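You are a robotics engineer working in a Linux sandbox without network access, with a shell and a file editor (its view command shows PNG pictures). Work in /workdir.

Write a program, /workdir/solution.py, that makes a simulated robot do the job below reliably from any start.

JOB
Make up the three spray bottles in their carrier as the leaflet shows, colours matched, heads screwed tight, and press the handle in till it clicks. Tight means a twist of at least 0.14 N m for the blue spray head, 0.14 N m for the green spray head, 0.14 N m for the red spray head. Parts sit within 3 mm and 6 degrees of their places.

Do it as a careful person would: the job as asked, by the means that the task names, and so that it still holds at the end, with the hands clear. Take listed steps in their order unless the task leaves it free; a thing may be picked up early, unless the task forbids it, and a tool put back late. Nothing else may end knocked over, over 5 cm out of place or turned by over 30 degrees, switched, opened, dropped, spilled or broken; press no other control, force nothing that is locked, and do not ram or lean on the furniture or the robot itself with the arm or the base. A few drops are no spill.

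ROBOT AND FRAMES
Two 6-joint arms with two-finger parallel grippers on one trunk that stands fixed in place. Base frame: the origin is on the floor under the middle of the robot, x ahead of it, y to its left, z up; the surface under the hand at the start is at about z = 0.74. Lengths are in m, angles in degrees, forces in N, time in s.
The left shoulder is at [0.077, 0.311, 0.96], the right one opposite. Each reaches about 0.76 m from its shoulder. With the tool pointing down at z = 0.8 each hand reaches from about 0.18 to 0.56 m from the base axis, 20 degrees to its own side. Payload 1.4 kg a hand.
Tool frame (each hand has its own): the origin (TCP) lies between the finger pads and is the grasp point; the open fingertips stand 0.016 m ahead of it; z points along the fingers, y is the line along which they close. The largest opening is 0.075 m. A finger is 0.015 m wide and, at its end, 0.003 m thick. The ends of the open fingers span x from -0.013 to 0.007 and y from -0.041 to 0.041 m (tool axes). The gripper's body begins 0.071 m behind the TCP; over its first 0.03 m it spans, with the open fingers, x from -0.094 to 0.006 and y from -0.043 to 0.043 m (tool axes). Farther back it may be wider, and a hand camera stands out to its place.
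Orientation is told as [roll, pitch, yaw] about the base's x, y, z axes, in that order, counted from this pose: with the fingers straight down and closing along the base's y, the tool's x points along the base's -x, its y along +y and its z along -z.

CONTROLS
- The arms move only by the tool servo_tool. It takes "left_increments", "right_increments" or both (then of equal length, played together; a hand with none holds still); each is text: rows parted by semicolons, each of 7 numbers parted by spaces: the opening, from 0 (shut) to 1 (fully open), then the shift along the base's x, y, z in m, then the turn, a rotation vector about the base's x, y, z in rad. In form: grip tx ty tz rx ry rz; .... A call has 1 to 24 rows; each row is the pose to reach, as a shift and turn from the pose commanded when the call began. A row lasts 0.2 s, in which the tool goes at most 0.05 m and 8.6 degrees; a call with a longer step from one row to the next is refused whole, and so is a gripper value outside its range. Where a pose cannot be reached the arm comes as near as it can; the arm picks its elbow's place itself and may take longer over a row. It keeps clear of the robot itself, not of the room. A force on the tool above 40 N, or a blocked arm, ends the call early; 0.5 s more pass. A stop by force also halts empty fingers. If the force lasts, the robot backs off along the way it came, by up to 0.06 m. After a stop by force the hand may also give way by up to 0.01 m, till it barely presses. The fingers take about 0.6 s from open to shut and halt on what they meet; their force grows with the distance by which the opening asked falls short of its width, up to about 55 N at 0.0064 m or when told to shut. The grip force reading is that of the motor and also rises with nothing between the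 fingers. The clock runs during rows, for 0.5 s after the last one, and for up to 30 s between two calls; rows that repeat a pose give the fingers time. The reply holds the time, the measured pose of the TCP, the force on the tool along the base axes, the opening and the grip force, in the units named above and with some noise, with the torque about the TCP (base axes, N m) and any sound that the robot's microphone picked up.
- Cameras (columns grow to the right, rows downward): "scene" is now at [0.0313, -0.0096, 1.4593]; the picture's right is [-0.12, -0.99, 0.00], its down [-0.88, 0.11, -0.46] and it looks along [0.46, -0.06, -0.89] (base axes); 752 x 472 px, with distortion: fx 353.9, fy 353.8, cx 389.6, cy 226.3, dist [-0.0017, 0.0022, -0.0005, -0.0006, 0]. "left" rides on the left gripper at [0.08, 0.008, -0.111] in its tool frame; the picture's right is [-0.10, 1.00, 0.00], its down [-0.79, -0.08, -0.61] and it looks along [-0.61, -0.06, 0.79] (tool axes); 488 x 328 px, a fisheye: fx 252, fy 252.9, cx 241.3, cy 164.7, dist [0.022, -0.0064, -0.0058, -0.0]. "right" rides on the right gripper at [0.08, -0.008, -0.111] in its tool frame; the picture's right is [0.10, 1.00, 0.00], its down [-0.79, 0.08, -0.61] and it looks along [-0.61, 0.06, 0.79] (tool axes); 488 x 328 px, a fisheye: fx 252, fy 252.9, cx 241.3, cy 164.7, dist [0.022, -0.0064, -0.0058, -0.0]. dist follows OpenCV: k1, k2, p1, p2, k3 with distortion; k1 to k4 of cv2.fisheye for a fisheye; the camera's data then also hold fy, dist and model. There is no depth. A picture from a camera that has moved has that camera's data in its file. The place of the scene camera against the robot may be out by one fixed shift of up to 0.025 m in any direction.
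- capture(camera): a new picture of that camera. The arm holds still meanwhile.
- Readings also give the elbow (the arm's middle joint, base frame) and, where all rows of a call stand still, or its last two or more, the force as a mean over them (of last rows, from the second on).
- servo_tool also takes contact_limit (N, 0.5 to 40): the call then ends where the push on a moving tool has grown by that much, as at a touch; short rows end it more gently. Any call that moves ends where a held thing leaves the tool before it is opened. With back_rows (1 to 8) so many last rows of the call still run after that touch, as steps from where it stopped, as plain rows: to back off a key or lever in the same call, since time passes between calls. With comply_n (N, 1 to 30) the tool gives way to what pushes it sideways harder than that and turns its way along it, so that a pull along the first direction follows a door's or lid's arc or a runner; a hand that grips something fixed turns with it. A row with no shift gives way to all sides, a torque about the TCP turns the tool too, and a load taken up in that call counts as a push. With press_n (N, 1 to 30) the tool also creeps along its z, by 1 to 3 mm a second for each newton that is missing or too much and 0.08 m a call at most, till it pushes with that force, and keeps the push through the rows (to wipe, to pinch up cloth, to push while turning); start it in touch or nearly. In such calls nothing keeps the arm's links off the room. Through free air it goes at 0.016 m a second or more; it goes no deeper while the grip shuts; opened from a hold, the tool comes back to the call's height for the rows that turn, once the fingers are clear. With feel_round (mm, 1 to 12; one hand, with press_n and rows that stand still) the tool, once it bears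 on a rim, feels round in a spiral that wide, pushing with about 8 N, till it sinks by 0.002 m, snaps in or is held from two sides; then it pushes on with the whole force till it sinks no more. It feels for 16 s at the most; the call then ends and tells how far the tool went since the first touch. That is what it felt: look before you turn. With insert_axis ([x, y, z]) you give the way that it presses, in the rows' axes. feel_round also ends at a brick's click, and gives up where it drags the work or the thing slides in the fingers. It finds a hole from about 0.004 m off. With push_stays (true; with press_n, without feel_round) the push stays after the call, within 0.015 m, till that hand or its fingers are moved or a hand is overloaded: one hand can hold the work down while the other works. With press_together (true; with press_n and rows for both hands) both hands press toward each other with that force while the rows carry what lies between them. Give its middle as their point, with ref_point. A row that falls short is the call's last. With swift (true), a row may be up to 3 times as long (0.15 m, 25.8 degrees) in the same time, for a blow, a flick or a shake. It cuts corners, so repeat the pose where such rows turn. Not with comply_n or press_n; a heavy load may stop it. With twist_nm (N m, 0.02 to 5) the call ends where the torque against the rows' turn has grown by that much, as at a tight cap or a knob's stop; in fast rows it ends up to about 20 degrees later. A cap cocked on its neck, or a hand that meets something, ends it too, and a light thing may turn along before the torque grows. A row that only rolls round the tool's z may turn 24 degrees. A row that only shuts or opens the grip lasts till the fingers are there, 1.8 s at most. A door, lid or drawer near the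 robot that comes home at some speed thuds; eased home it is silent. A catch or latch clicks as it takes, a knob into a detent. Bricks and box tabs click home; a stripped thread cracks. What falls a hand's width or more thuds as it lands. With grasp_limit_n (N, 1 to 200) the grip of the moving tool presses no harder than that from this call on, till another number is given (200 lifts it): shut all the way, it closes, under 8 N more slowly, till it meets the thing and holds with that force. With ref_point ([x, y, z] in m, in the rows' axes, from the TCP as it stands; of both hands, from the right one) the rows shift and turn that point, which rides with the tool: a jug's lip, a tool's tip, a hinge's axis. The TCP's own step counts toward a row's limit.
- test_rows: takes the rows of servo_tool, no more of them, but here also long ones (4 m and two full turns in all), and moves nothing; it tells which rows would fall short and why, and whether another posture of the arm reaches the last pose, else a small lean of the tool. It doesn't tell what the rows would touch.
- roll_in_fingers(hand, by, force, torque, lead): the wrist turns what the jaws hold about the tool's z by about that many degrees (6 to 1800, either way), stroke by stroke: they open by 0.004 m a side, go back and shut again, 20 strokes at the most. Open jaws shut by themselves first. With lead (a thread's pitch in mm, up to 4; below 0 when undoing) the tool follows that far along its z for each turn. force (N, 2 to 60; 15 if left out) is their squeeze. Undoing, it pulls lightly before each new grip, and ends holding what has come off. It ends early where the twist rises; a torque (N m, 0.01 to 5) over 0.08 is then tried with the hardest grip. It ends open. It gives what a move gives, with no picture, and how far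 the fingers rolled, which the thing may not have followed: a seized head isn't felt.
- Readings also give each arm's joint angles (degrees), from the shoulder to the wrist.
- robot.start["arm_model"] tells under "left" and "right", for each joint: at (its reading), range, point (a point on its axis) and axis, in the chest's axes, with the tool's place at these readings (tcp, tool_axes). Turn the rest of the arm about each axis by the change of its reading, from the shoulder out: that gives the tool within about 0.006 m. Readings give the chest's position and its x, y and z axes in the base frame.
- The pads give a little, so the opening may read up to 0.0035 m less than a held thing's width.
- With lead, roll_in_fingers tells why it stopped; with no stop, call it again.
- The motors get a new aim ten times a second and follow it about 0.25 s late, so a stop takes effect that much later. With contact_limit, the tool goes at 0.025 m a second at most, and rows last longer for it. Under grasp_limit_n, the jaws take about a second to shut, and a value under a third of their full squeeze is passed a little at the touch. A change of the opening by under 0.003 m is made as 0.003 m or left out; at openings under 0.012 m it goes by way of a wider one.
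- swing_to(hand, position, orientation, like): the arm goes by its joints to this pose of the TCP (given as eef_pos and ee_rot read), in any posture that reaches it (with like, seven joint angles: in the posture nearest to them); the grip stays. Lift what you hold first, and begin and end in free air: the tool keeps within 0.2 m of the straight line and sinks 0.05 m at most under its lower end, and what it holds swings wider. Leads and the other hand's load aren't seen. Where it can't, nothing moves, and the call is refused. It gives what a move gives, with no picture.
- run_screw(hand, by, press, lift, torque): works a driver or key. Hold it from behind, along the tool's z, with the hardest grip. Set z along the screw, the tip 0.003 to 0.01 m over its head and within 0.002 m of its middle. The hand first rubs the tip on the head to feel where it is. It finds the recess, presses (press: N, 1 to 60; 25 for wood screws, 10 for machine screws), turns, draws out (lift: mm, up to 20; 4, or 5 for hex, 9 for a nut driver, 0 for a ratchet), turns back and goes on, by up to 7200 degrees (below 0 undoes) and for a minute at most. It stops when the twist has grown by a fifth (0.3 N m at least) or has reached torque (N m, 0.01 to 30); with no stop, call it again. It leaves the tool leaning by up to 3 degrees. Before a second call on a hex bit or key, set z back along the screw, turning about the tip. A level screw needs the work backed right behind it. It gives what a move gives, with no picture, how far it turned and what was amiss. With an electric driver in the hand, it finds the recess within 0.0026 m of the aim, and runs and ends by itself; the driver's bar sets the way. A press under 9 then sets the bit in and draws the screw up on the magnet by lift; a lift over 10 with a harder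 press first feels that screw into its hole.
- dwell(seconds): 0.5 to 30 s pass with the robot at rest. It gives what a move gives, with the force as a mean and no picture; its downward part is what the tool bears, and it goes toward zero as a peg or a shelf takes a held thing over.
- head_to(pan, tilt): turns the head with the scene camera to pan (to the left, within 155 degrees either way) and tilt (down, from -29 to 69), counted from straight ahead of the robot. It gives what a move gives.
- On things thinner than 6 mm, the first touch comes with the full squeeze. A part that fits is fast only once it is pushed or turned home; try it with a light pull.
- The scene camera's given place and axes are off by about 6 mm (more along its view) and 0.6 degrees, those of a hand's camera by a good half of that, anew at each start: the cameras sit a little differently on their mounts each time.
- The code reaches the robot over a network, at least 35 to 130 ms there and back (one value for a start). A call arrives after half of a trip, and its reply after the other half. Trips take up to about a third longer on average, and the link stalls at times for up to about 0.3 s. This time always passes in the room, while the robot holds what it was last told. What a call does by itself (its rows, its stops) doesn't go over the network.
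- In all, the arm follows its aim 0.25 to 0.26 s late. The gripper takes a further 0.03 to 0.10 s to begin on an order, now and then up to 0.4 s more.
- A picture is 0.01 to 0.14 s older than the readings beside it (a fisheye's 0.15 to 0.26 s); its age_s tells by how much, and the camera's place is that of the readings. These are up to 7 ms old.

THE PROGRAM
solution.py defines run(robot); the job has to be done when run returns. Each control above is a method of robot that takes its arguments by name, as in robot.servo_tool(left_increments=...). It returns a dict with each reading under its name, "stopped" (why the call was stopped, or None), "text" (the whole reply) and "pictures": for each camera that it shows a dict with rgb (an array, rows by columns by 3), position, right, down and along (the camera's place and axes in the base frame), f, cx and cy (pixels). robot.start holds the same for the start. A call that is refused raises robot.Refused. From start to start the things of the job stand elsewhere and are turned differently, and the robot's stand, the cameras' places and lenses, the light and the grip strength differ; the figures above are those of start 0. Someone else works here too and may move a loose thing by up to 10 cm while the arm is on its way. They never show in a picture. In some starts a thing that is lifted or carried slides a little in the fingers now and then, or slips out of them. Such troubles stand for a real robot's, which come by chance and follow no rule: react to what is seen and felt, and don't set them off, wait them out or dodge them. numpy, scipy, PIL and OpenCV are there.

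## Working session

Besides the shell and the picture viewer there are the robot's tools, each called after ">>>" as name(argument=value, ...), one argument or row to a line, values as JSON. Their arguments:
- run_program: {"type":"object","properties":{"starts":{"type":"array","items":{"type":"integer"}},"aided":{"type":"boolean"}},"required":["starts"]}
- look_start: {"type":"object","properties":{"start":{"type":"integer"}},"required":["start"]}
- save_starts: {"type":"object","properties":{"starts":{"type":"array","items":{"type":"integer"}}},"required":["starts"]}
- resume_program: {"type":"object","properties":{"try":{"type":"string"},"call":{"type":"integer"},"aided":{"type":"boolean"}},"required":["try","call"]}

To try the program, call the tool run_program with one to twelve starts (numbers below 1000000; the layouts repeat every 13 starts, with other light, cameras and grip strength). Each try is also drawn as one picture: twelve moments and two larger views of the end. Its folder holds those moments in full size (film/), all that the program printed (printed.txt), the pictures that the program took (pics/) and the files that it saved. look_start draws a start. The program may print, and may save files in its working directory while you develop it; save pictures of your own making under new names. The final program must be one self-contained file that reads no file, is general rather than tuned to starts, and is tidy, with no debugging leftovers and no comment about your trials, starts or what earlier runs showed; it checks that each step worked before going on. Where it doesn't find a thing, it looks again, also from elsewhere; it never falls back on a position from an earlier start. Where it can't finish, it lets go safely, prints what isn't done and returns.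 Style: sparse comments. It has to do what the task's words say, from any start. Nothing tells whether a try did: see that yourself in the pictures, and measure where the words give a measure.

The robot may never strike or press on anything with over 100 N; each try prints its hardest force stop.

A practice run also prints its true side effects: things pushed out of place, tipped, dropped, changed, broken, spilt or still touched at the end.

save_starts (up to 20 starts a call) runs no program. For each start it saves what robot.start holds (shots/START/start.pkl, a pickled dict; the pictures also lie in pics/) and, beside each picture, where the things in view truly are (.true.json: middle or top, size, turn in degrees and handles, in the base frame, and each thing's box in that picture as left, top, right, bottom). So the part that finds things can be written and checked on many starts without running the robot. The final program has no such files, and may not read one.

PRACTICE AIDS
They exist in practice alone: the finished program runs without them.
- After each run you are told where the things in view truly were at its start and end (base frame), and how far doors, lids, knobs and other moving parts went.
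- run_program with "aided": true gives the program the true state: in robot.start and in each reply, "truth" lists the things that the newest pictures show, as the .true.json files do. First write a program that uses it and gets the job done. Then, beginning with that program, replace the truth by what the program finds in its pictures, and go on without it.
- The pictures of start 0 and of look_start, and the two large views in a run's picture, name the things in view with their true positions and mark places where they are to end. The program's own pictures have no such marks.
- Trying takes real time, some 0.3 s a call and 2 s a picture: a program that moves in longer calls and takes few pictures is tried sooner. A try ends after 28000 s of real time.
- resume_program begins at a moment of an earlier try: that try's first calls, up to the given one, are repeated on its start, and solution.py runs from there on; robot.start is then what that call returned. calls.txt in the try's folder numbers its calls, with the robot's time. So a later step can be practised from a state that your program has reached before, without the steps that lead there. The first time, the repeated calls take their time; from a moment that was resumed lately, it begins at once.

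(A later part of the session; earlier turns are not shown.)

View /workdir/v/m0.png

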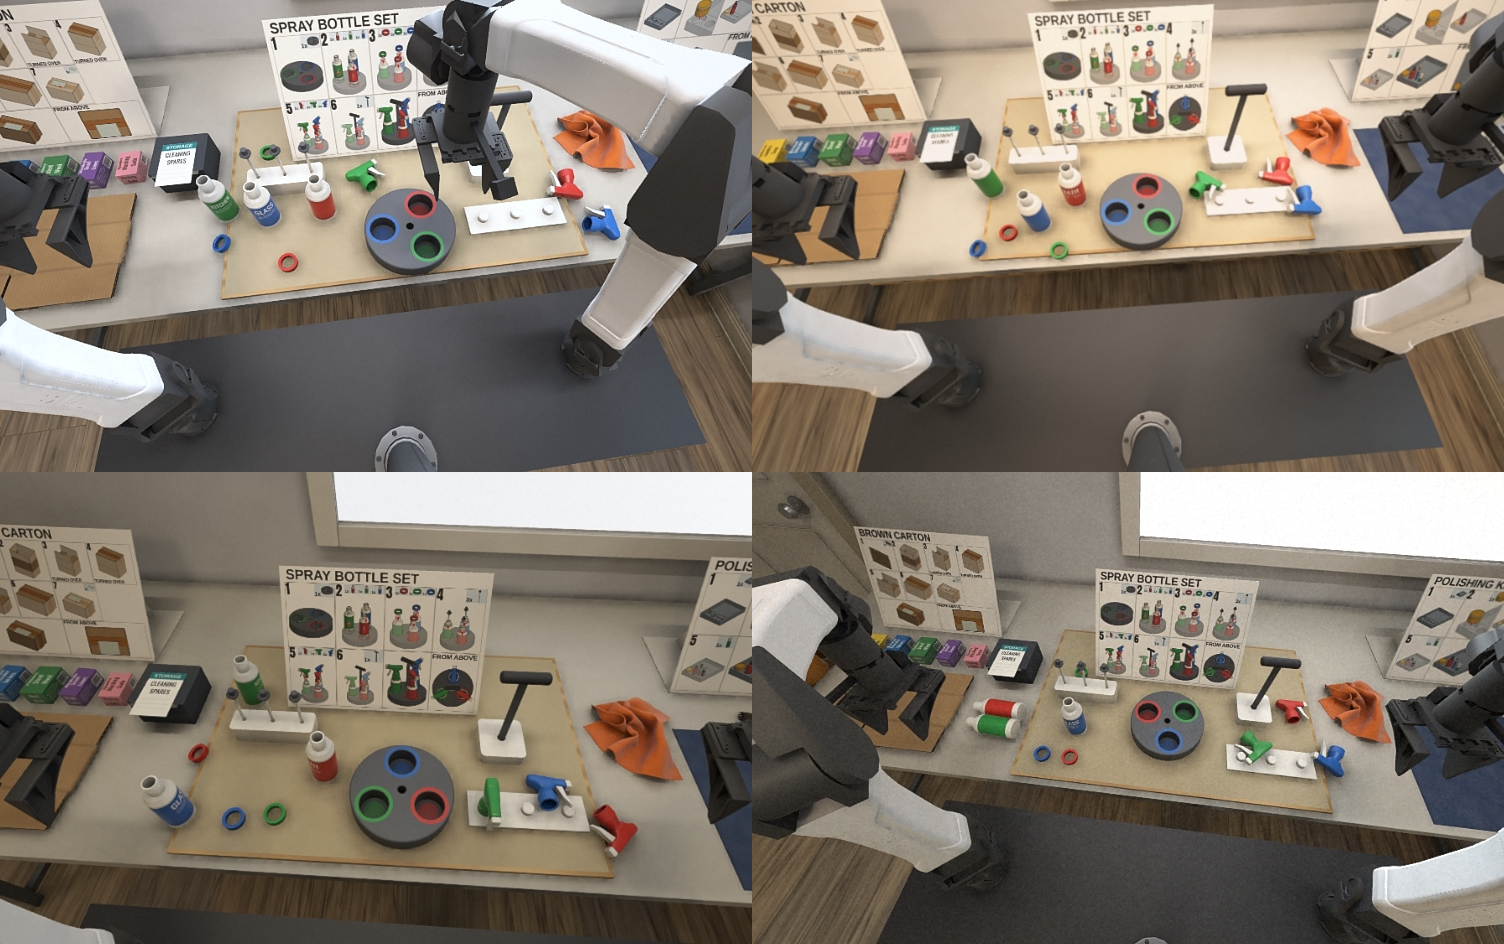

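View /workdir/v/m1.png

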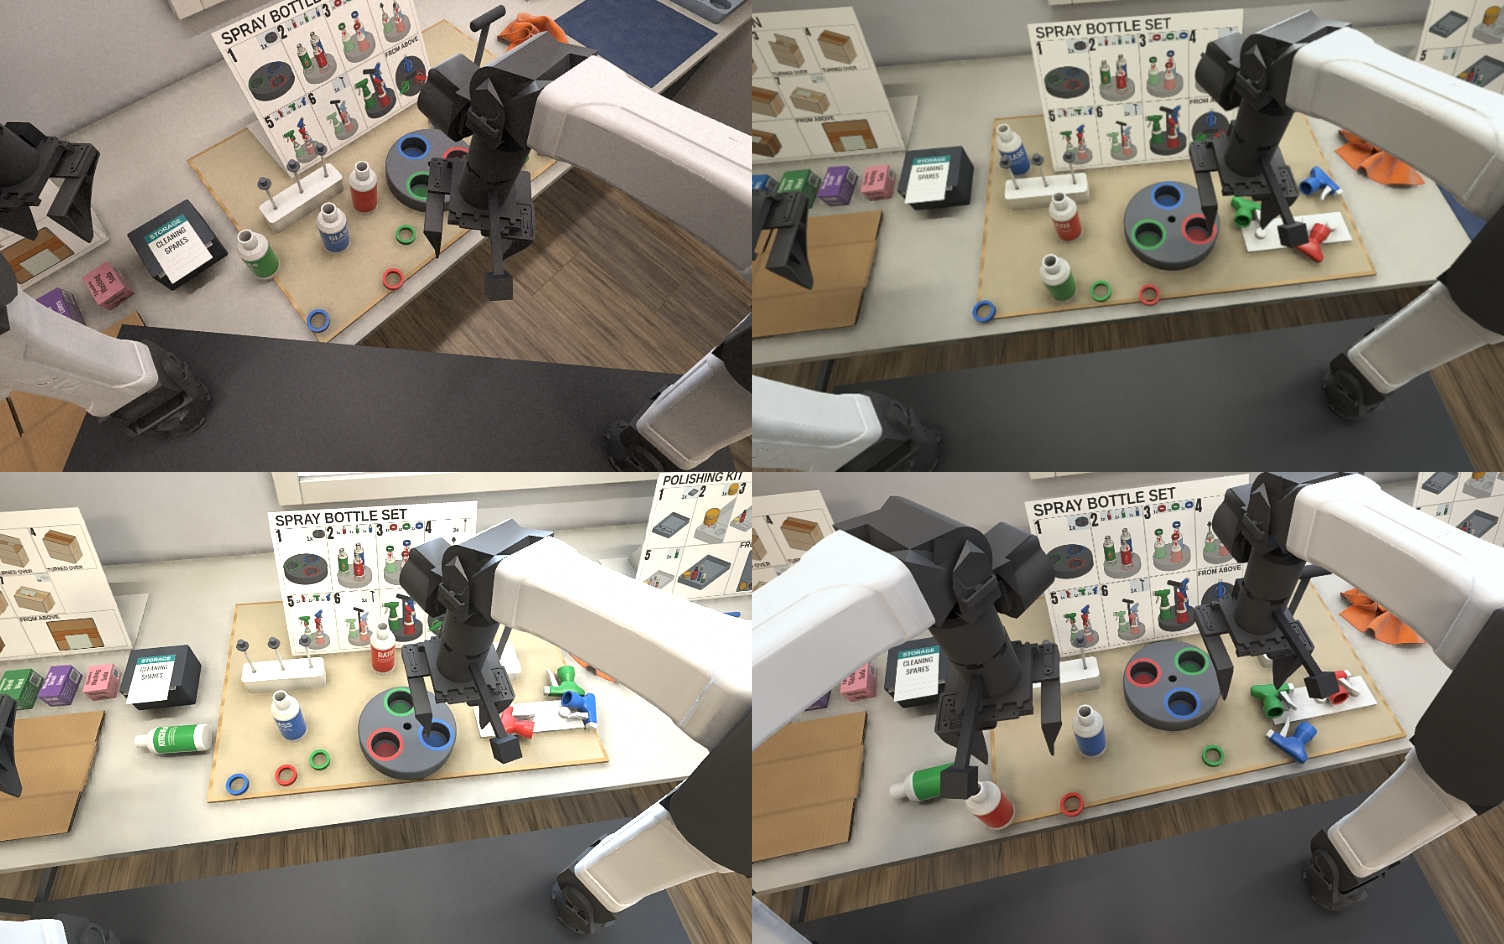

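View /workdir/v/m2.png

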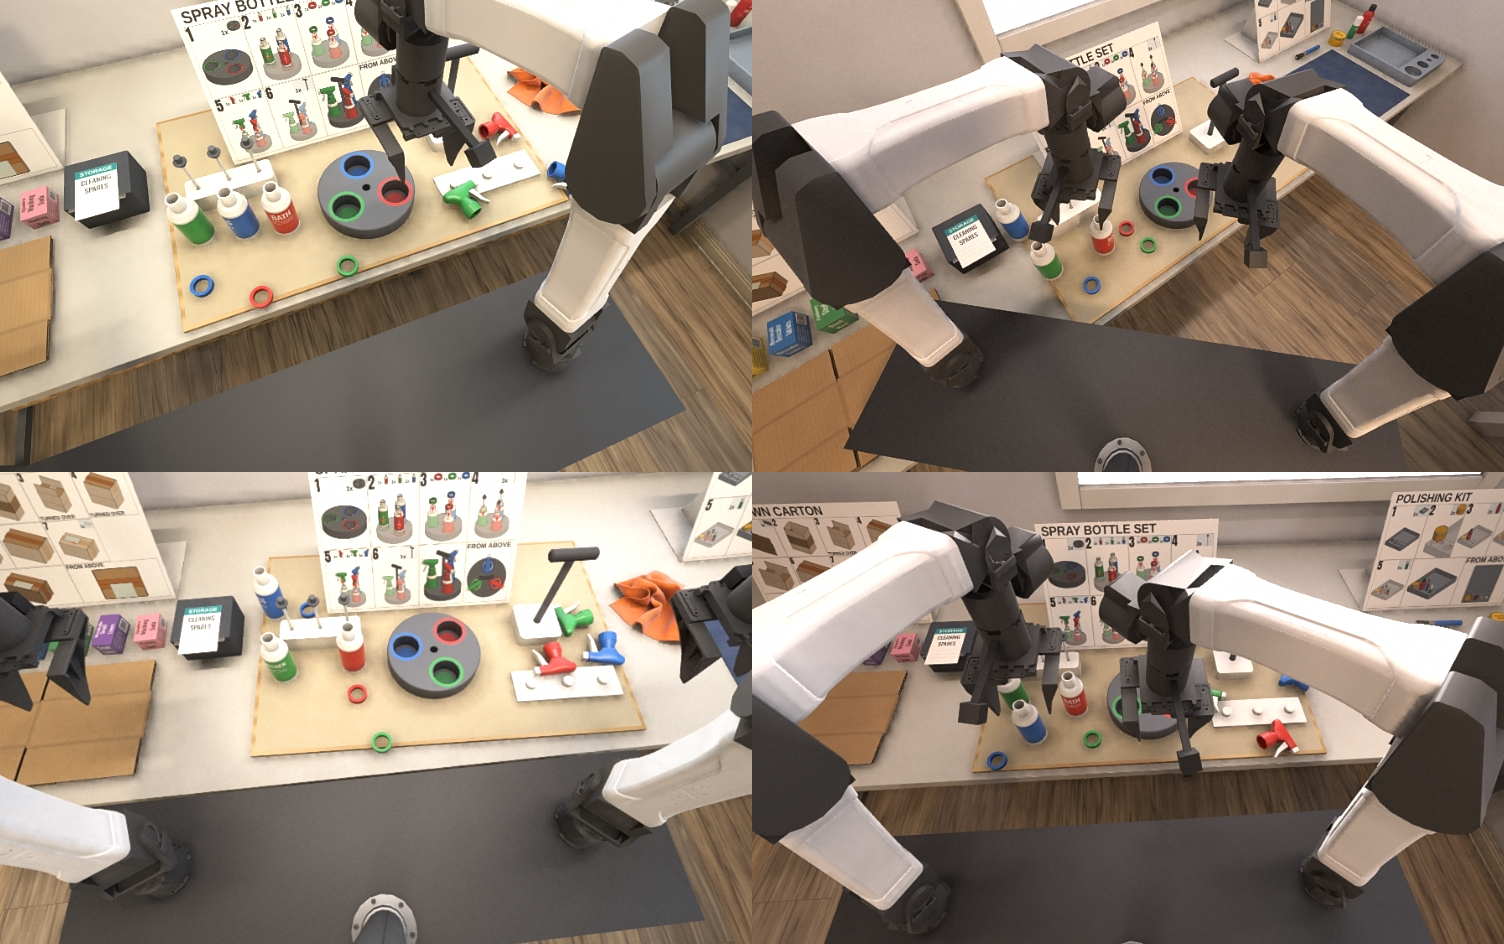

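>>> look_start(
  start=2,
)

```text
t: 0.0
left_eef_pos: [0.2313, 0.4976, 0.9906]
left_ee_rot: [0.5, 0.1, 0.3]
left_force: [0.2, -0.7, 0.1]
left_ft_torque: [-0.02, -0.02, 0.01]
left_opening: 0.075
left_grip_force: 0.1
left_joint angles: [-42.3, 4.2, 0.0, 97.9, 77.7, 90.5, -42.0]
left_elbow: [0.089, 0.3259, 1.2231]
right_eef_pos: [0.2853, -0.425, 0.9888]
right_ee_rot: [-0.5, 0.0, -0.3]
right_force: [0.8, 0.0, -0.9]
right_ft_torque: [0.01, 0.01, -0.03]
right_opening: 0.075
right_grip_force: 0.0
right_joint angles: [-24.7, 5.2, 0.0, 97.1, 77.5, 90.5, -24.4]
right_elbow: [0.1, -0.3181, 1.2231]
chest position: [0.0001, -0.0, 0.9599]
chest axes: [[1.0, 0.0004, 0.0], [-0.0004, 1.0, 0.0], [0.0, 0.0, 1.0]]
head pan, tilt: [4.0, 52.2]
pictures: runs/002_start2/pics/000_scene.png, runs/002_start2/pics/000_right.png, runs/002_start2/pics/000_left.png
```

```bash
cd /workdir; python3 -c "
from PIL import Image
im=Image.open('shots/2/pics/000_scene.png').crop((270,85,510,250)).resize((1440,990),Image.LANCZOS); im.save('v/a.png')
"
```

```text
(no output)
```

View /workdir/v/a.png

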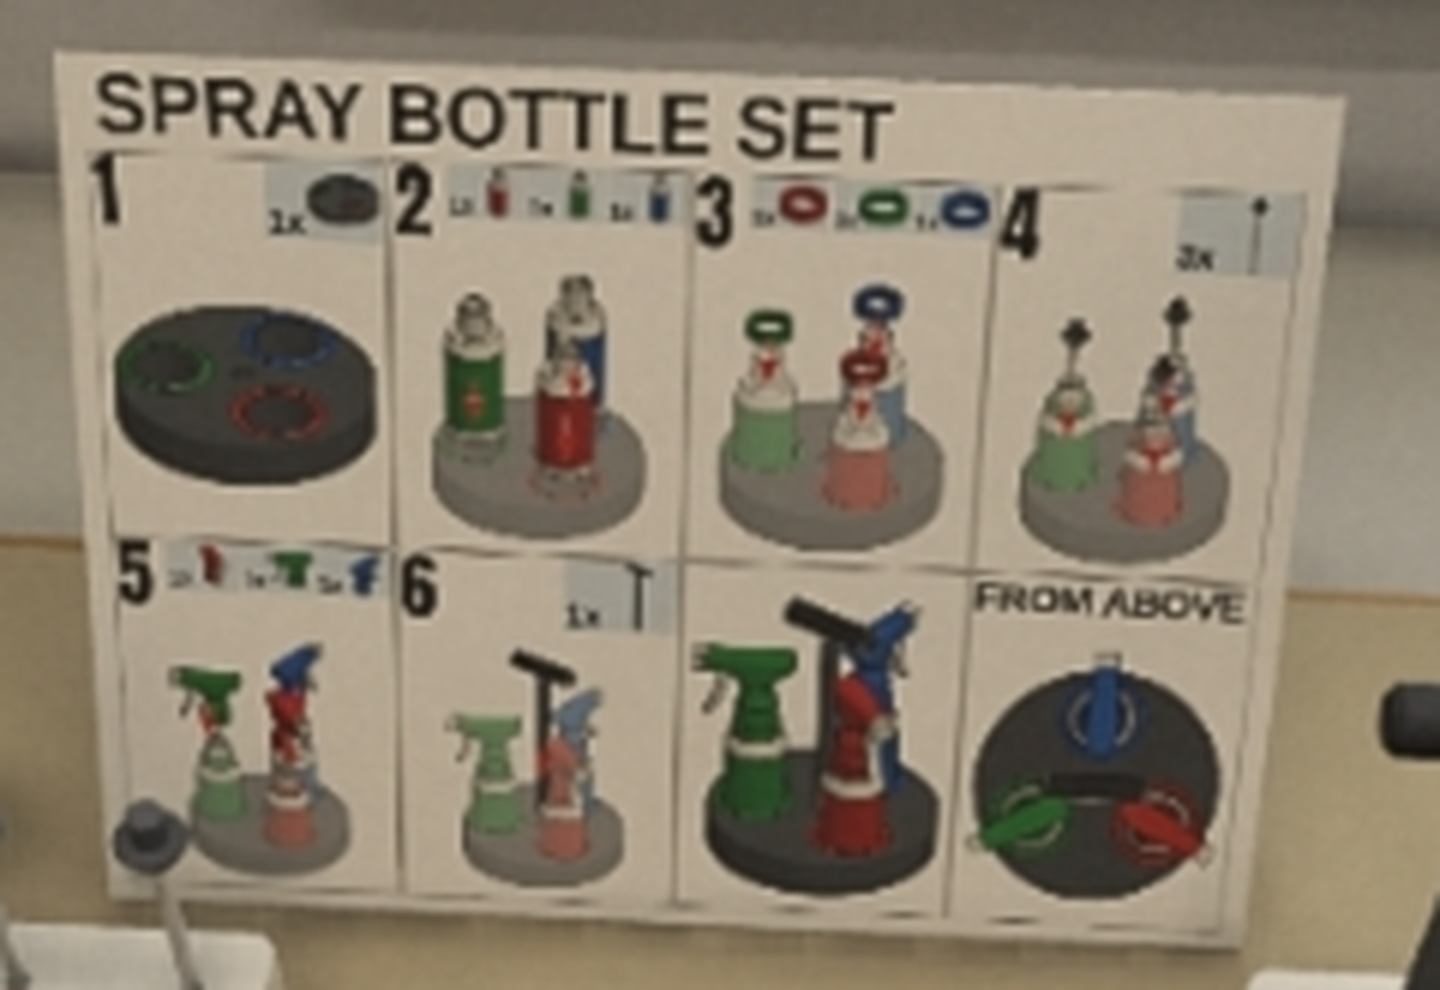

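View /workdir/runs/002_start2/pics/000_scene.png

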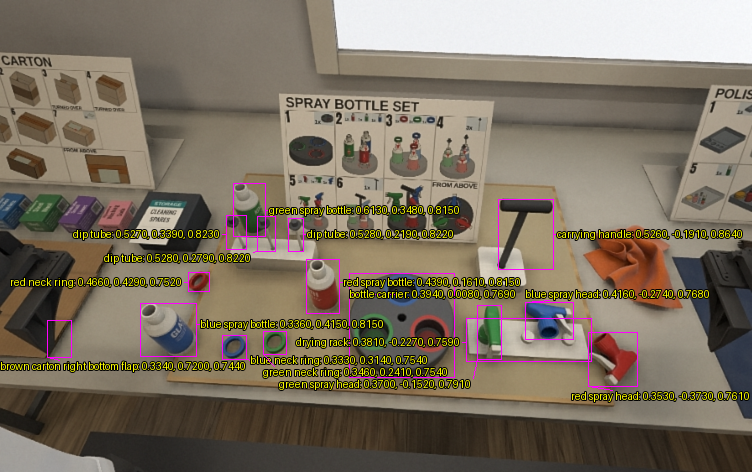

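```bash
cd /workdir; ls -R runs pics
```

```text
pics:

runs:
002_start2

runs/002_start2:
pics

runs/002_start2/pics:
000_left.json
000_left.png
000_right.json
000_right.png
000_scene.json
000_scene.png
```

```bash
mkdir -p /workdir/dev && cd /workdir
cat > dev/kin0.py <<'E'
import pickle, numpy as np
from scipy.spatial.transform import Rotation as Ro
np.set_printoptions(precision=4, suppress=True, linewidth=160)
for s in (0,2,7,9):
    d=pickle.load(open(f'/workdir/shots/{s}/start.pkl','rb'))
    print(s,d['chest position'],d['chest axes'],d['head pan, tilt'],d['pictures']['scene']['position'],d['pictures']['scene']['f'],d['pictures']['left']['f'],d['pictures']['right']['f'],d['pictures']['left']['dist'])
    for side in ('left','right'):
        m=d['arm_model'][side]
        P=np.array(m['point']);A=np.array(m['axis']);q=np.array(m['at'])
        ref=np.array([0,0,0,90,90,90,0.])
        R=np.eye(3);t=np.zeros(3);out=[]
        for i in range(7):
            out.append((R@P[i]+t,R@A[i]))
            if i==2: continue
            r=Ro.from_rotvec(A[i]/np.linalg.norm(A[i])*np.radians(ref[i]-q[i])).as_matrix()
            t=R@(P[i]-r@P[i])+t;R=R@r
        if s==0:
            for o in out: print('   ',o[0],o[1])
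        print(side,R@np.array(m['tcp'])+t,(R@np.array(m['tool_axes']).T).T.ravel())
        Rt=Ro.from_euler('xyz',d[side+'_ee_rot'],degrees=True).as_matrix()@np.diag([-1,1,-1])
        c=d['pictures'][side]
        print('   cam',Rt.T@(c['position']-d[side+'_eef_pos']),Rt.T@c['right'],Rt.T@c['down'],Rt.T@c['along'],c['cx'],c['cy'])
E
python3 dev/kin0.py
```

```text
0 [0.0, -0.0, 0.9601] [[1.0, 0.0004, 0.0], [-0.0004, 1.0, 0.0], [0.0, 0.0, 1.0]] [-7.0, 62.6] [ 0.0313 -0.0096  1.4593] 353.9 252.0 252.0 [ 0.022  -0.0064 -0.0058 -0.    ]
    [ 0.06    0.3    -0.0409] [ 0.  0. -1.]
    [ 0.08    0.2999 -0.    ] [0.0001 0.9999 0.    ]
    [ 0.08    0.2999 -0.    ] [0. 0. 0.]
    [0.08  0.3   0.264] [0.0001 0.9999 0.    ]
    [0.3251 0.3    0.324 ] [ 0.0001  0.9999 -0.    ]
    [0.3645 0.3    0.25  ] [ 0.9999 -0.0001  0.    ]
    [0.325  0.3    0.2147] [-0.  0.  1.]
left [0.281  0.3    0.0837] [-1.      0.0001  0.      0.0001  1.     -0.      0.     -0.     -1.    ]
   cam [ 0.0803  0.0084 -0.1103] [-0.0979  0.9952  0.    ] [-0.7874 -0.0774 -0.6116] [-0.6086 -0.0599  0.7912] 241.3 164.7
    [ 0.06   -0.3    -0.0409] [0. 0. 1.]
    [ 0.08 -0.3   0.  ] [0.0001 1.     0.    ]
    [ 0.08 -0.3   0.  ] [0. 0. 0.]
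    [ 0.08   -0.2999  0.264 ] [ 0.0001  1.     -0.    ]
    [ 0.325 -0.3    0.324] [ 0.0001  1.     -0.    ]
    [ 0.3645 -0.3     0.25  ] [-1.      0.      0.0001]
    [ 0.325  -0.3     0.2147] [-0.0001  0.     -1.    ]
right [ 0.281  -0.3     0.0837] [-1.      0.      0.      0.      1.      0.     -0.0001  0.     -1.    ]
   cam [ 0.079  -0.0079 -0.1114] [ 0.0974  0.9953 -0.0008] [-0.7873  0.0765 -0.6119] [-0.6089  0.0601  0.791 ] 241.3 164.7
2 [0.0001, -0.0, 0.9599] [[1.0, 0.0004, 0.0], [-0.0004, 1.0, 0.0], [0.0, 0.0, 1.0]] [4.0, 52.2] [0.0476 0.0065 1.4749] 404.6 252.0 252.0 [ 0.022  -0.0064 -0.0058 -0.    ]
left [0.281  0.3    0.0837] [-1.      0.0001 -0.0001  0.0001  1.      0.0001  0.0001  0.0001 -1.    ]
   cam [ 0.0801  0.0077 -0.1106] [-0.0956  0.9955 -0.0001] [-0.7871 -0.0757 -0.6121] [-0.6093 -0.0586  0.7908] 241.3 164.7
right [ 0.2809 -0.3     0.0836] [-1.      0.0002  0.0002  0.0002  1.      0.0001 -0.0002  0.0001 -1.    ]
   cam [ 0.0801 -0.0086 -0.1116] [0.099  0.995  0.0007] [-0.7869  0.0787 -0.6122] [-0.6092  0.0601  0.7907] 241.3 164.7
7 [-0.0, -0.0001, 0.96] [[1.0, 0.0004, 0.0], [-0.0004, 1.0, 0.0], [0.0, 0.0, 1.0]] [-13.0, 58.5] [ 0.0364 -0.0191  1.4651] 410.9 252.0 252.0 [ 0.022  -0.0064 -0.0058 -0.    ]
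left [0.2811 0.3    0.0837] [-1.      0.0001 -0.0001  0.      1.      0.0001  0.0001  0.     -1.    ]
   cam [ 0.0807  0.0077 -0.1106] [-0.0968  0.9953  0.    ] [-0.7867 -0.0765 -0.6125] [-0.6097 -0.0593  0.7904] 241.3 164.7
right [ 0.281  -0.3001  0.0837] [-1.      0.      0.0001  0.0001  1.      0.     -0.0002 -0.     -1.    ]
   cam [ 0.0794 -0.0082 -0.1088] [ 0.0974  0.9952 -0.0005] [-0.787   0.0767 -0.6122] [-0.6093  0.06    0.7906] 241.3 164.7
9 [0.0, 0.0001, 0.96] [[1.0, 0.0, 0.0], [0.0, 1.0, 0.0], [0.0, 0.0, 1.0]] [8.6, 60.2] [0.0349 0.0123 1.4627] 317.0 252.0 252.0 [ 0.022  -0.0064 -0.0058 -0.    ]
left [0.281  0.3    0.0837] [-1.      0.0001  0.      0.0001  1.      0.      0.      0.     -1.    ]
   cam [ 0.0806  0.0073 -0.1105] [-0.0975  0.9952 -0.0011] [-0.7868 -0.0778 -0.6124] [-0.6095 -0.0588  0.7905] 241.3 164.7
right [ 0.2809 -0.3     0.0837] [-1.     -0.0002  0.0001 -0.0002  1.      0.0001 -0.0002  0.0001 -1.    ]
   cam [ 0.0817 -0.0072 -0.1117] [ 0.0974  0.9953 -0.0004] [-0.7862  0.0767 -0.6133] [-0.6103  0.0602  0.7899] 241.3 164.7
```

```bash
cd /workdir && cat > dev/x_base.py <<'E'
import numpy as np, pickle, time, math
from scipy.spatial.transform import Rotation as Ro
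np.set_printoptions(precision=4, suppress=True, linewidth=160)
DOWN=np.diag([-1.,1.,-1.])
def rx(a): c,s=math.cos(a),math.sin(a); return np.array([[1,0,0],[0,c,-s],[0,s,c]])
def ry(a): c,s=math.cos(a),math.sin(a); return np.array([[c,0,s],[0,1,0],[-s,0,c]])
def rz(a): c,s=math.cos(a),math.sin(a); return np.array([[c,-s,0],[s,c,0],[0,0,1]])
D=math.pi/180
SG={'right':1,'left':-1}
LO=np.array([-148,-88,2,-88,2,-118.]);HI=np.array([173,118,175,88,178,118.])
def fk(side,q):
    s=SG[side];q=np.radians(q)
    R=rz(s*q[0]);p=np.array([.06,-.3*s,.96])+R@[.02,0,0]
    R=R@ry(q[1]);p=p+R@[0,0,.264]
    R=R@ry(q[2]-np.pi/2);p=p+R@[.245,0,.06]
    R=R@ry(q[3]-np.pi/2);p=p+R@[0,0,-.074]
    R=R@rx(-s*(q[4]-np.pi/2))@rz(-s*q[5])@DOWN
    return p+R@[.044,0,.1663],R
def ik(side,p,R):
    s=SG[side];W=np.asarray(p)-R@[.044,0,.1663]-[.06,-.3*s,.96]
    a1=math.atan2(W[1],W[0]);M=rz(-a1)@R@DOWN
    phi,b,c=Ro.from_matrix(M).as_euler('YXZ')
    r=math.hypot(W[0],W[1])-.02+.074*math.sin(phi);h=W[2]+.074*math.cos(phi)
    L1,L2=.264,math.hypot(.245,.06);d=math.hypot(r,h)
    cc=(d*d-L1*L1-L2*L2)/(2*L1*L2)
    if abs(cc)>1: return None
    e=math.acos(cc);q2=math.atan2(r,h)-math.atan2(L2*math.sin(e),L1+L2*math.cos(e));q3=e+math.atan2(.06,.245)
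    q=np.degrees([s*a1,q2,q3,phi+np.pi-q2-q3,np.pi/2-s*b,-s*c])
    return q
def ok(q,m=2): return q is not None and (q>LO+m).all() and (q<HI-m).all()
def rpy2R(e): return Ro.from_euler('xyz',e,degrees=True).as_matrix()@DOWN
def R2rpy(R): return Ro.from_matrix(R@DOWN).as_euler('xyz',degrees=True)
def tool(yaw,tilt=0,roll=0): return rz(yaw*D)@ry(-tilt*D)@DOWN@rz(roll*D)
def joints(r,side): return np.delete(np.array(r[side+'_joint angles']),2)
class X:
    def __init__(s,robot,verbose=False):
        s.rb=robot;s.r=robot.start;s.log=[];s.v=verbose
        s.cmd={h:(np.array(s.r[h+'_eef_pos']),rpy2R(s.r[h+'_ee_rot'])) for h in SG}
        s.g={h:min(1,s.r[h+'_opening']/.075) for h in SG}
    def call(s,name,**k):
        t=time.time();r=getattr(s.rb,name)(**k);s.r={**s.r,**r}
        s.log.append((name,k,r))
        if s.v: print('>>',name,{a:b for a,b in k.items() if 'incr' not in a},'%.1fs'%(time.time()-t),list(r.get('pictures',{})),'\n',r['text'])
        return r
    def pose(s,h): return np.array(s.r[h+'_eef_pos']),rpy2R(s.r[h+'_ee_rot'])
    def go(s,h,p=None,R=None,g=None,step=.04,ang=8,hold=0,**k):
        p0,R0=s.cmd[h];p=p0 if p is None else np.asarray(p,float);R=R0 if R is None else R
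        if g is not None: s.g[h]=g
        w=Ro.from_matrix(R@R0.T).as_rotvec();n=max(1,math.ceil(max(np.linalg.norm(p-p0)/step,np.linalg.norm(w)/D/ang)))
        if n+hold>24:
            s.go(h,(p+p0)/2,Ro.from_rotvec(w/2).as_matrix()@R0,step=step,ang=ang,**k);return s.go(h,p,R,step=step,ang=ang,hold=hold,**k)
        rows=[[s.g[h],*((p-p0)*min(1,i/n)),*(w*min(1,i/n))] for i in range(1,n+hold+1)]
        r=s.call('servo_tool',**{h+'_increments':';'.join(' '.join('%.5f'%v for v in row) for row in rows)},**k)
        s.cmd[h]=(p,R)
        if r['stopped']: print('STOP',r['stopped']);s.cmd[h]=s.pose(h)
        return r
    def swing(s,h,p,R):
        q=ik(h,p,R)
        if not ok(q): print('no ik',h,p,q);return None
        r=s.call('swing_to',hand=h,position=[float(v) for v in p],orientation=[float(v) for v in R2rpy(R)],like=[float(v) for v in np.insert(q,2,0)])
        s.cmd[h]=(np.asarray(p,float),R);return r
    def save(s,n='log.pkl'): pickle.dump((s.rb.start,s.log),open(n,'wb'))
E
cat > dev/x1.py <<'E'
def run(robot):
    import os
    print(os.getcwd(),os.listdir('.'))
    x=X(robot,True)
    print(x.r.keys())
    x.call('head_to',pan=0,tilt=58)
    x.call('capture',camera='scene')
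    x.go('left',[.36,.10,.92],tool(-30))
    x.call('capture',camera='left')
    x.go('left',[.41,.0,.84],tool(-30))
    x.call('capture',camera='left')
    x.go('left',[.41,.0,.95],tool(-30))
    x.go('left',[.30,.3,.95],tool(0))
    x.swing('right',[.40,-.15,.9],tool(0))
    x.call('capture',camera='right')
    x.call('dwell',seconds=1)
    x.save()
E
cat dev/x_base.py dev/x1.py > solution.py; python3 -c "
exec(open('dev/x_base.py').read())
d=pickle.load(open('shots/0/start.pkl','rb'))
for h in SG:
    q=joints(d,h);p,R=fk(h,q);print(q,p,R2rpy(R),d[h+'_eef_pos'],d[h+'_ee_rot'],ik(h,p,R))
    q=np.array([20,30,80,20,60,50.]);print(ik(h,*fk(h,q)))
"
```

```text
[30.  14.  86.3 79.4 89.7 29.8] [ 0.3073 -0.1309  0.991 ] [ 0.4094 -0.1112  0.2004] [0.3072, -0.1309, 0.9912] [0.4, -0.1, 0.2] [30.  14.  86.3 79.4 89.7 29.8]
[20. 30. 80. 20. 60. 50.]
[-32.9   4.7  97.4  78.   90.5 -32.7] [0.2615 0.4604 0.9904] [0.3667 0.3543 0.2007] [0.2614, 0.4603, 0.9904] [0.4, 0.3, 0.2] [-32.9   4.7  97.4  78.   90.5 -32.7]
[20. 30. 80. 20. 60. 50.]
```

>>> run_program(
  starts=[2],
  aided=true,
)

```text
start 2: the program ran to its end; ended at 11 s after 11 calls; force stops 0; side effects: none; picture: runs/003_start2/film.png
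truly, at the start (base frame, m): bottle carrier middle [0.394, 0.008, 0.769], turned -88.0 degrees; blue spray bottle middle [0.336, 0.415, 0.815], turned 97.0 degrees; blue neck ring middle [0.333, 0.314, 0.754], turned -27.0 degrees; dip tube middle [0.527, 0.339, 0.823], turned -90.0 degrees; green spray bottle middle [0.613, 0.348, 0.815], turned 100.0 degrees; green neck ring middle [0.346, 0.241, 0.754], turned 35.0 degrees; dip tube middle [0.528, 0.279, 0.822], turned -90.0 degrees; red spray bottle middle [0.439, 0.161, 0.815], turned -44.0 degrees; red neck ring middle [0.466, 0.429, 0.752], turned -109.0 degrees; dip tube middle [0.528, 0.219, 0.822], turned -90.0 degrees; blue spray head middle [0.416, -0.274, 0.768], turned 86.0 degrees; green spray head middle [0.37, -0.152, 0.791], turned 0.0 degrees; red spray head middle [0.353, -0.373, 0.761], turned -45.0 degrees; carrying handle middle [0.526, -0.191, 0.864], turned -90.0 degrees; drying rack middle [0.381, -0.227, 0.759], turned -90.0 degrees; brown carton right bottom flap middle [0.334, 0.72, 0.744], turned to -0.0 degrees (shut 90.0, open 0.0)
truly, at the end (base frame, m): bottle carrier middle [0.394, 0.008, 0.769], turned -88.0 degrees; blue spray bottle middle [0.336, 0.415, 0.815], turned 97.0 degrees; blue neck ring middle [0.333, 0.314, 0.754], turned -27.0 degrees; dip tube middle [0.527, 0.339, 0.823], turned -90.0 degrees; green spray bottle middle [0.613, 0.348, 0.815], turned 100.0 degrees; green neck ring middle [0.346, 0.241, 0.754], turned 35.0 degrees; dip tube middle [0.528, 0.279, 0.822], turned -90.0 degrees; red spray bottle middle [0.439, 0.161, 0.815], turned -44.0 degrees; red neck ring middle [0.466, 0.429, 0.752], turned -109.0 degrees; dip tube middle [0.528, 0.219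, 0.822], turned -90.0 degrees; blue spray head middle [0.416, -0.274, 0.768], turned 86.0 degrees; green spray head middle [0.37, -0.152, 0.791], turned 0.0 degrees; red spray head middle [0.353, -0.373, 0.761], turned -45.0 degrees; carrying handle middle [0.526, -0.191, 0.864], turned -90.0 degrees; drying rack middle [0.381, -0.227, 0.759], turned -90.0 degrees; handle stand middle [0.526, -0.191, 0.764], turned -90.0 degrees
truly, parts that move: brown carton right bottom flap turns from 90 (shut) to 0 (open) degrees: -0 at the start, -0 to -0 on the way, -0 at the end
 [0.2985, 0.2985, 0.8923]
left_ee_rot: [0.1, 0.1, 0.2]
left_force: [1.0, 0.5, -0.2]
left_ft_torque: [-0.03, 0.0, 0.03]
left_opening: 0.075
left_grip_force: 0.0
left_joint angles: [0.3, 5.9, 0.0, 118.8, 55.4, 90.1, 0.5]
left_elbow: [0.1068, 0.2999, 1.2229]
right_eef_pos: [0.2851, -0.4252, 0.9888]
right_ee_rot: [-0.5, 0.0, -0.4]
right_force: [0.7, -0.7, -0.2]
right_ft_torque: [0.02, -0.02, 0.01]
right_opening: 0.075
right_grip_force: 0.1
right_joint angles: [-24.7, 5.2, 0.0, 97.2, 77.5, 90.5, -24.4]
right_elbow: [0.1, -0.3181, 1.2231]
left joints allow a turn about the tool's z of: [120.0, -120.0]
chest position: [0.0001, -0.0, 0.9599]
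chest axes: [[1.0, 0.0, 0.0], [0.0, 1.0, 0.0], [0.0, 0.0, 1.0]]
head pan, tilt: [0.1, 57.9]
>> swing_to {'hand': 'right', 'position': [0.4, -0.15, 0.9], 'orientation': [0.0, 0.0, 0.0], 'like': [21.336859291805652, 32.90773569230291, 0.0, 80.28596293291542, 66.80630137478167, 90.0, 21.336859291805656]} 0.8s [] 
 t: 9.8
left_eef_pos: [0.2983, 0.2992, 0.8921]
left_ee_rot: [0.1, 0.1, 0.3]
left_force: [0.7, 0.6, 0.0]
left_ft_torque: [0.0, 0.02, 0.05]
left_opening: 0.075
left_grip_force: 0.0
left_joint angles: [0.2, 5.9, 0.0, 118.8, 55.4, 90.1, 0.6]
left_elbow: [0.1068, 0.2999, 1.2229]
right_eef_pos: [0.3994, -0.1505, 0.9002]
right_ee_rot: [0.0, 0.0, 0.3]
right_force: [-1.2, 0.0, -0.4]
right_ft_torque: [0.06, -0.01, 0.0]
right_opening: 0.075
right_grip_force: 0.0
right_joint angles: [21.3, 32.7, 0.0, 80.5, 66.7, 90.0, 21.0]
right_elbow: [0.2112, -0.2407, 1.1821]
chest position: [0.0001, 0.0001, 0.9599]
chest axes: [[1.0, 0.0001, 0.0], [-0.0001, 1.0, 0.0], [0.0, 0.0, 1.0]]
head pan, tilt: [0.1, 57.9]
>> capture {'camera': 'right'} 0.5s ['right'] 
 taken
>> dwell {'seconds': 1} 0.8s [] 
 t: 11.4
left_eef_pos: [0.2983, 0.2988, 0.8921]
left_ee_rot: [0.1, 0.1, 0.3]
left_force: [2.1, 0.0, 0.0]
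left_mean force: [0.75, 0.13, -0.08]
left_ft_torque: [0.0, 0.05, 0.02]
left_opening: 0.075
left_grip_force: 0.2
left_joint angles: [0.3, 5.9, 0.0, 118.8, 55.4, 90.1, 0.6]
left_elbow: [0.1068, 0.2999, 1.2229]
right_eef_pos: [0.3996, -0.1494, 0.9008]
right_ee_rot: [0.1, -0.1, 0.4]
right_force: [-1.5, 0.0, 0.7]
right_mean force: [-1.45, -0.42, -0.05]
right_ft_torque: [0.02, 0.02, 0.01]
right_opening: 0.075
right_grip_force: 0.0
right_joint angles: [21.4, 32.7, 0.0, 80.3, 66.8, 90.0, 21.0]
right_elbow: [0.212, -0.24, 1.182]
chest position: [0.0001, -0.0, 0.9599]
chest axes: [[1.0, 0.0, 0.0], [0.0, 1.0, 0.0], [0.0, 0.0, 1.0]]
head pan, tilt: [0.1, 57.9]
```

```bash
cd /workdir; ls -R runs/003_start2; cat runs/003_start2/calls.txt | cut -c1-200; grep -A1 '>>' runs/003_start2/printed.txt; head -60 runs/003_start2/printed.txt | cut -c1-300; ls
```

```text
runs/003_start2:
calls.txt
film
film.png
log.pkl
pics
printed.txt
solution.py

runs/003_start2/film:
00_0s.png
01_0s.png
02_1s.png
03_1s.png
04_1s.png
05_6s.png
06_6s.png
07_11s.png
08_11s.png
09_11s.png
10_11s.png
11_11s.png

runs/003_start2/pics:
000_left.json
000_left.png
000_right.json
000_right.png
000_scene.json
000_scene.png
002_scene.json
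002_scene.png
004_left.json
004_left.png
006_left.json
006_left.png
011_right.json
011_right.png
1 1.1 s head_to
2 1.2 s capture
3 4.0 s servo_tool
4 4.0 s capture
5 5.4 s servo_tool
6 5.4 s capture
7 6.4 s servo_tool
8 8.5 s servo_tool
9 9.8 s swing_to
10 9.8 s capture
11 11.4 s dwell
>> head_to {'pan': 0, 'tilt': 58} 0.6s [] 
 t: 1.1
--
>> capture {'camera': 'scene'} 0.6s ['scene'] 
 taken
>> servo_tool {} 1.5s [] 
 t: 4.0
--
>> capture {'camera': 'left'} 0.6s ['left'] 
 taken
>> servo_tool {} 0.8s [] 
 t: 5.4
--
>> capture {'camera': 'left'} 0.5s ['left'] 
 taken
>> servo_tool {} 0.6s [] 
 t: 6.4
--
>> servo_tool {} 1.5s [] 
 t: 8.5
--
>> swing_to {'hand': 'right', 'position': [0.4, -0.15, 0.9], 'orientation': [0.0, 0.0, 0.0], 'like': [21.336859291805652, 32.90773569230291, 0.0, 80.28596293291542, 66.80630137478167, 90.0, 21.336859291805656]} 0.8s [] 
 t: 9.8
--
>> capture {'camera': 'right'} 0.5s ['right'] 
 taken
>> dwell {'seconds': 1} 0.8s [] 
 t: 11.4
/workdir/runs/003_start2 ['.link', 'solution.py', 'printed.txt', 'pics']
dict_keys(['stopped', 'text', 't', 'left_eef_pos', 'left_ee_rot', 'left_force', 'left_ft_torque', 'left_opening', 'left_grip_force', 'left_joint angles', 'left_elbow', 'right_eef_pos', 'right_ee_rot', 'right_force', 'right_ft_torque', 'right_opening', 'right_grip_force', 'right_joint angles', 'right
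>> head_to {'pan': 0, 'tilt': 58} 0.6s [] 
 t: 1.1
left_eef_pos: [0.2315, 0.4976, 0.9905]
left_ee_rot: [0.5, 0.1, 0.3]
left_force: [0.1, -0.2, 0.2]
left_ft_torque: [0.01, -0.01, 0.0]
left_opening: 0.075
left_grip_force: 0.1
left_joint angles: [-42.3, 4.2, 0.0, 97.9, 77.7, 90.5, -42.0]
left_elbow: [0.089, 0.3259, 1.2231]
right_eef_pos: [0.2851, -0.4252, 0.9888]
right_ee_rot: [-0.5, 0.0, -0.4]
right_force: [0.1, -0.4, -0.3]
right_ft_torque: [-0.02, 0.02, -0.02]
right_opening: 0.075
right_grip_force: 0.0
right_joint angles: [-24.7, 5.2, 0.0, 97.1, 77.5, 90.5, -24.4]
right_elbow: [0.1, -0.3181, 1.2231]
chest position: [0.0001, -0.0, 0.9599]
chest axes: [[1.0, 0.0, 0.0], [0.0, 1.0, 0.0], [0.0, 0.0, 1.0]]
head pan, tilt: [0.1, 57.9]
>> capture {'camera': 'scene'} 0.6s ['scene'] 
 taken
>> servo_tool {} 1.5s [] 
 t: 4.0
left_eef_pos: [0.3612, 0.1004, 0.9204]
left_ee_rot: [-0.1, -0.3, -30.2]
left_force: [-1.6, 1.5, 0.0]
left_ft_torque: [0.0, 0.0, -0.05]
left_opening: 0.075
left_grip_force: 0.1
left_joint angles: [33.2, 30.3, 0.0, 79.6, 69.8, 89.9, 2.9]
left_elbow: [0.1881, 0.216, 1.188]
right_eef_pos: [0.2851, -0.4253, 0.9888]
right_ee_rot: [-0.5, 0.0, -0.4]
right_force: [0.6, -0.8, -0.6]
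right_ft_torque: [0.01, -0.02, 0.0]
right_opening: 0.075
right_grip_force: 0.2
right_joint angles: [-24.7, 5.2, 0.0, 97.1, 77.5, 90.5, -24.4]
right_elbow: [0.1, -0.3181, 1.2231]
left joints allow a turn about the tool's z of: [120.0, -120.0]
chest position: [0.0001, -0.0, 0.9599]
chest axes: [[1.0, 0.0, 0.0], [0.0, 1.0, 0.0], [0.0, 0.0, 1.0]]
head pan, tilt: [0.1, 57.9]
>> capture {'camera': 'left'} 0.6s ['left'] 
 taken
>> servo_tool {} 0.8s [] 
 t: 5.4
left_eef_pos: [0.4097, -0.0008, 0.8416]
left_ee_rot: [-0.2, -0.3, -30.2]
left_force: [-2.6, 1.2, -0.2]
left_ft_torque: [-0.04, -0.03, 0.0]
left_opening: 0.075
left_grip_force: 0.1
left_joint angles: [39.7, 61.0, 0.0, 44.0, 74.6, 89.8, 9.5]
left_elbow: [0.253, 0.1401, 1.0879]
right_eef_pos: [0.2851, -0.4252, 0.9888]
dev
pics
runs
shots
solution.py
start0
v
```

```bash
cd /workdir; python3 -c "
import pickle
st,log=pickle.load(open('runs/003_start2/log.pkl','rb'))
print(log[6][2]['text']); print([ (k,v) for k,v in log[6][2].items() if k not in ('text',) and not k.startswith('right')])
print(log[5][2].keys()); print(log[5][2]['truth'])
from PIL import Image
W=Image.new('RGB',(1464,984))
for i,n in enumerate(['004_left','006_left','011_right']):
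    W.paste(Image.open(f'runs/003_start2/pics/{n}.png').resize((732,492),Image.LANCZOS),((i%2)*732,(i//2)*492))
W.paste(Image.open('runs/003_start2/pics/002_scene.png'),(732,492))
W.save('v/a.png')
"
```

```text
t: 6.4
left_eef_pos: [0.4141, -0.0055, 0.8889]
left_ee_rot: [-0.6, -2.2, -30.2]
left_force: [2.5, -1.5, 0.3]
left_ft_torque: [-0.09, -0.1, -0.05]
left_opening: 0.075
left_grip_force: 0.1
left_joint angles: [39.8, 62.2, 0.0, 30.6, 84.9, 89.8, 9.6]
left_elbow: [0.255, 0.1381, 1.0829]
left hand out of reach, approached as far as the arm can: row 2 (row 2: joint 4 at its end (1 is at the shoulder); short by 0.021 m and 0.0 degrees)
right_eef_pos: [0.2851, -0.4252, 0.9888]
right_ee_rot: [-0.5, 0.0, -0.4]
right_force: [-0.9, 0.4, -0.2]
right_ft_torque: [-0.04, -0.01, 0.01]
right_opening: 0.075
right_grip_force: 0.0
right_joint angles: [-24.7, 5.2, 0.0, 97.2, 77.5, 90.5, -24.4]
right_elbow: [0.1, -0.3181, 1.2231]
left joints allow a turn about the tool's z of: [130.0, -110.0]
chest position: [0.0, -0.0, 0.9599]
chest axes: [[1.0, 0.0, 0.0001], [0.0, 1.0, 0.0], [-0.0001, 0.0, 1.0]]
head pan, tilt: [0.1, 57.9]
[('stopped', None), ('t', 6.4), ('left_eef_pos', [0.4141, -0.0055, 0.8889]), ('left_ee_rot', [-0.6, -2.2, -30.2]), ('left_force', [2.5, -1.5, 0.3]), ('left_ft_torque', [-0.09, -0.1, -0.05]), ('left_opening', 0.075), ('left_grip_force', 0.1), ('left_joint angles', [39.8, 62.2, 0.0, 30.6, 84.9, 89.8, 9.6]), ('left_elbow', [0.255, 0.1381, 1.0829]), ('left hand out of reach, approached as far as the arm can', 'row 2 (row 2: joint 4 at its end (1 is at the shoulder); short by 0.021 m and 0.0 degrees)'), ("left joints allow a turn about the tool's z of", [130.0, -110.0]), ('chest position', [0.0, -0.0, 0.9599]), ('chest axes', [[1.0, 0.0, 0.0001], [0.0, 1.0, 0.0], [-0.0001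, 0.0, 1.0]]), ('head pan, tilt', [0.1, 57.9]), ('truth', [{'name': 'bottle carrier', 'centre': [0.394, 0.008, 0.769], 'size': [0.194, 0.194, 0.04], 'yaw': -88.0, 'tilt': 0, 'foot_top_z': [0.749, 0.789]}, {'name': 'blue spray bottle', 'centre': [0.336, 0.415, 0.815], 'size': [0.052, 0.052, 0.133], 'yaw': 97.0, 'tilt': 0, 'foot_top_z': [0.749, 0.882]}, {'name': 'blue neck ring', 'centre': [0.333, 0.314, 0.754], 'size': [0.04, 0.04, 0.011], 'yaw': -27.0, 'tilt': 0, 'foot_top_z': [0.749, 0.76]}, {'name': 'dip tube', 'centre': [0.527, 0.339, 0.823], 'size': [0.024, 0.024, 0.137], 'yaw': -90.0, 'tilt': 0, 'foot_top_z': [0.754, 0.891]}, {'name': 'green spray bottle', 'centre': [0.613, 0.348, 0.815], 'size': [0.052, 0.052, 0.133], 'yaw': 100.0, 'tilt': 0, 'foot_top_z': [0.749, 0.882]}, {'name': 'green neck ring', 'centre': [0.346, 0.241, 0.754], 'size': [0.04, 0.04, 0.011], 'yaw': 35.0, 'tilt': 0, 'foot_top_z': [0.749, 0.76]}, {'name': 'dip tube', 'centre': [0.528, 0.279, 0.822], 'size': [0.024, 0.024, 0.137], 'yaw': -90.0, 'tilt': 0, 'foot_top_z': [0.754, 0.891]}, {'name': 'red spray bottle', 'centre': [0.439, 0.161, 0.815], 'size': [0.052, 0.052, 0.133], 'yaw': -44.0, 'tilt': 0, 'foot_top_z': [0.749, 0.882]}, {'name': 'red neck ring', 'centre': [0.466, 0.429, 0.752], 'size': [0.04, 0.04, 0.011], 'yaw': -109.0, 'tilt': 19, 'foot_top_z': [0.738, 0.765]}, {'name': 'dip tube', 'centre': [0.528, 0.219, 0.822], 'size': [0.024, 0.024, 0.137], 'yaw': -90.0, 'tilt': 0, 'foot_top_z': [0.754, 0.891]}, {'name': 'blue spray head', 'centre': [0.416, -0.274, 0.768], 'size': [0.084, 0.034, 0.068], 'yaw': 86.0, 'tilt': 109, 'foot_top_z': [0.739, 0.796]}, {'name': 'green spray head', 'centre': [0.37, -0.152, 0.791], 'size': [0.084, 0.034, 0.068], 'yaw': 0.0, 'tilt': 0, 'foot_top_z': [0.757, 0.824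]}, {'name': 'red spray head', 'centre': [0.353, -0.373, 0.761], 'size': [0.084, 0.034, 0.068], 'yaw': -45.0, 'tilt': 105, 'foot_top_z': [0.732, 0.79]}, {'name': 'carrying handle', 'centre': [0.526, -0.191, 0.864], 'size': [0.084, 0.022, 0.221], 'yaw': -90.0, 'tilt': 0, 'foot_top_z': [0.754, 0.975]}, {'name': 'beige work board', 'centre': [0.529, 0.029, 0.744], 'size': [0.78, 0.52, 0.009], 'yaw': -90.0, 'tilt': 0, 'foot_top_z': [0.74, 0.749]}, {'name': 'handle stand', 'centre': [0.526, -0.191, 0.764], 'size': [0.09, 0.09, 0.03], 'yaw': -90.0, 'tilt': 0, 'foot_top_z': [0.749, 0.779]}]), ('pictures', {})]
dict_keys(['stopped', 'text', 'taken', 'truth', 'pictures'])
[{'name': 'bottle carrier', 'centre': [0.394, 0.008, 0.769], 'size': [0.194, 0.194, 0.04], 'yaw': -88.0, 'tilt': 0, 'foot_top_z': [0.749, 0.789]}, {'name': 'blue spray bottle', 'centre': [0.336, 0.415, 0.815], 'size': [0.052, 0.052, 0.133], 'yaw': 97.0, 'tilt': 0, 'foot_top_z': [0.749, 0.882]}, {'name': 'blue neck ring', 'centre': [0.333, 0.314, 0.754], 'size': [0.04, 0.04, 0.011], 'yaw': -27.0, 'tilt': 0, 'foot_top_z': [0.749, 0.76]}, {'name': 'dip tube', 'centre': [0.527, 0.339, 0.823], 'size': [0.024, 0.024, 0.137], 'yaw': -90.0, 'tilt': 0, 'foot_top_z': [0.754, 0.891]}, {'name': 'green spray bottle', 'centre': [0.613, 0.348, 0.815], 'size': [0.052, 0.052, 0.133], 'yaw': 100.0, 'tilt': 0, 'foot_top_z': [0.749, 0.882]}, {'name': 'green neck ring', 'centre': [0.346, 0.241, 0.754], 'size': [0.04, 0.04, 0.011], 'yaw': 35.0, 'tilt': 0, 'foot_top_z': [0.749, 0.76]}, {'name': 'dip tube', 'centre': [0.528, 0.279, 0.822], 'size': [0.024, 0.024, 0.137], 'yaw': -90.0, 'tilt': 0, 'foot_top_z': [0.754, 0.891]}, {'name': 'red spray bottle', 'centre': [0.439, 0.161, 0.815], 'size': [0.052, 0.052, 0.133], 'yaw': -44.0, 'tilt':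 0, 'foot_top_z': [0.749, 0.882]}, {'name': 'red neck ring', 'centre': [0.466, 0.429, 0.752], 'size': [0.04, 0.04, 0.011], 'yaw': -109.0, 'tilt': 19, 'foot_top_z': [0.738, 0.765]}, {'name': 'dip tube', 'centre': [0.528, 0.219, 0.822], 'size': [0.024, 0.024, 0.137], 'yaw': -90.0, 'tilt': 0, 'foot_top_z': [0.754, 0.891]}, {'name': 'blue spray head', 'centre': [0.416, -0.274, 0.768], 'size': [0.084, 0.034, 0.068], 'yaw': 86.0, 'tilt': 109, 'foot_top_z': [0.739, 0.796]}, {'name': 'green spray head', 'centre': [0.37, -0.152, 0.791], 'size': [0.084, 0.034, 0.068], 'yaw': 0.0, 'tilt': 0, 'foot_top_z': [0.757, 0.824]}, {'name': 'red spray head', 'centre': [0.353, -0.373, 0.761], 'size': [0.084, 0.034, 0.068], 'yaw': -45.0, 'tilt': 105, 'foot_top_z': [0.732, 0.79]}, {'name': 'carrying handle', 'centre': [0.526, -0.191, 0.864], 'size': [0.084, 0.022, 0.221], 'yaw': -90.0, 'tilt': 0, 'foot_top_z': [0.754, 0.975]}, {'name': 'beige work board', 'centre': [0.529, 0.029, 0.744], 'size': [0.78, 0.52, 0.009], 'yaw': -90.0, 'tilt': 0, 'foot_top_z': [0.74, 0.749]}, {'name': 'handle stand', 'centre': [0.526, -0.191, 0.764], 'size': [0.09, 0.09, 0.03], 'yaw': -90.0, 'tilt': 0, 'foot_top_z': [0.749, 0.779]}]
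```

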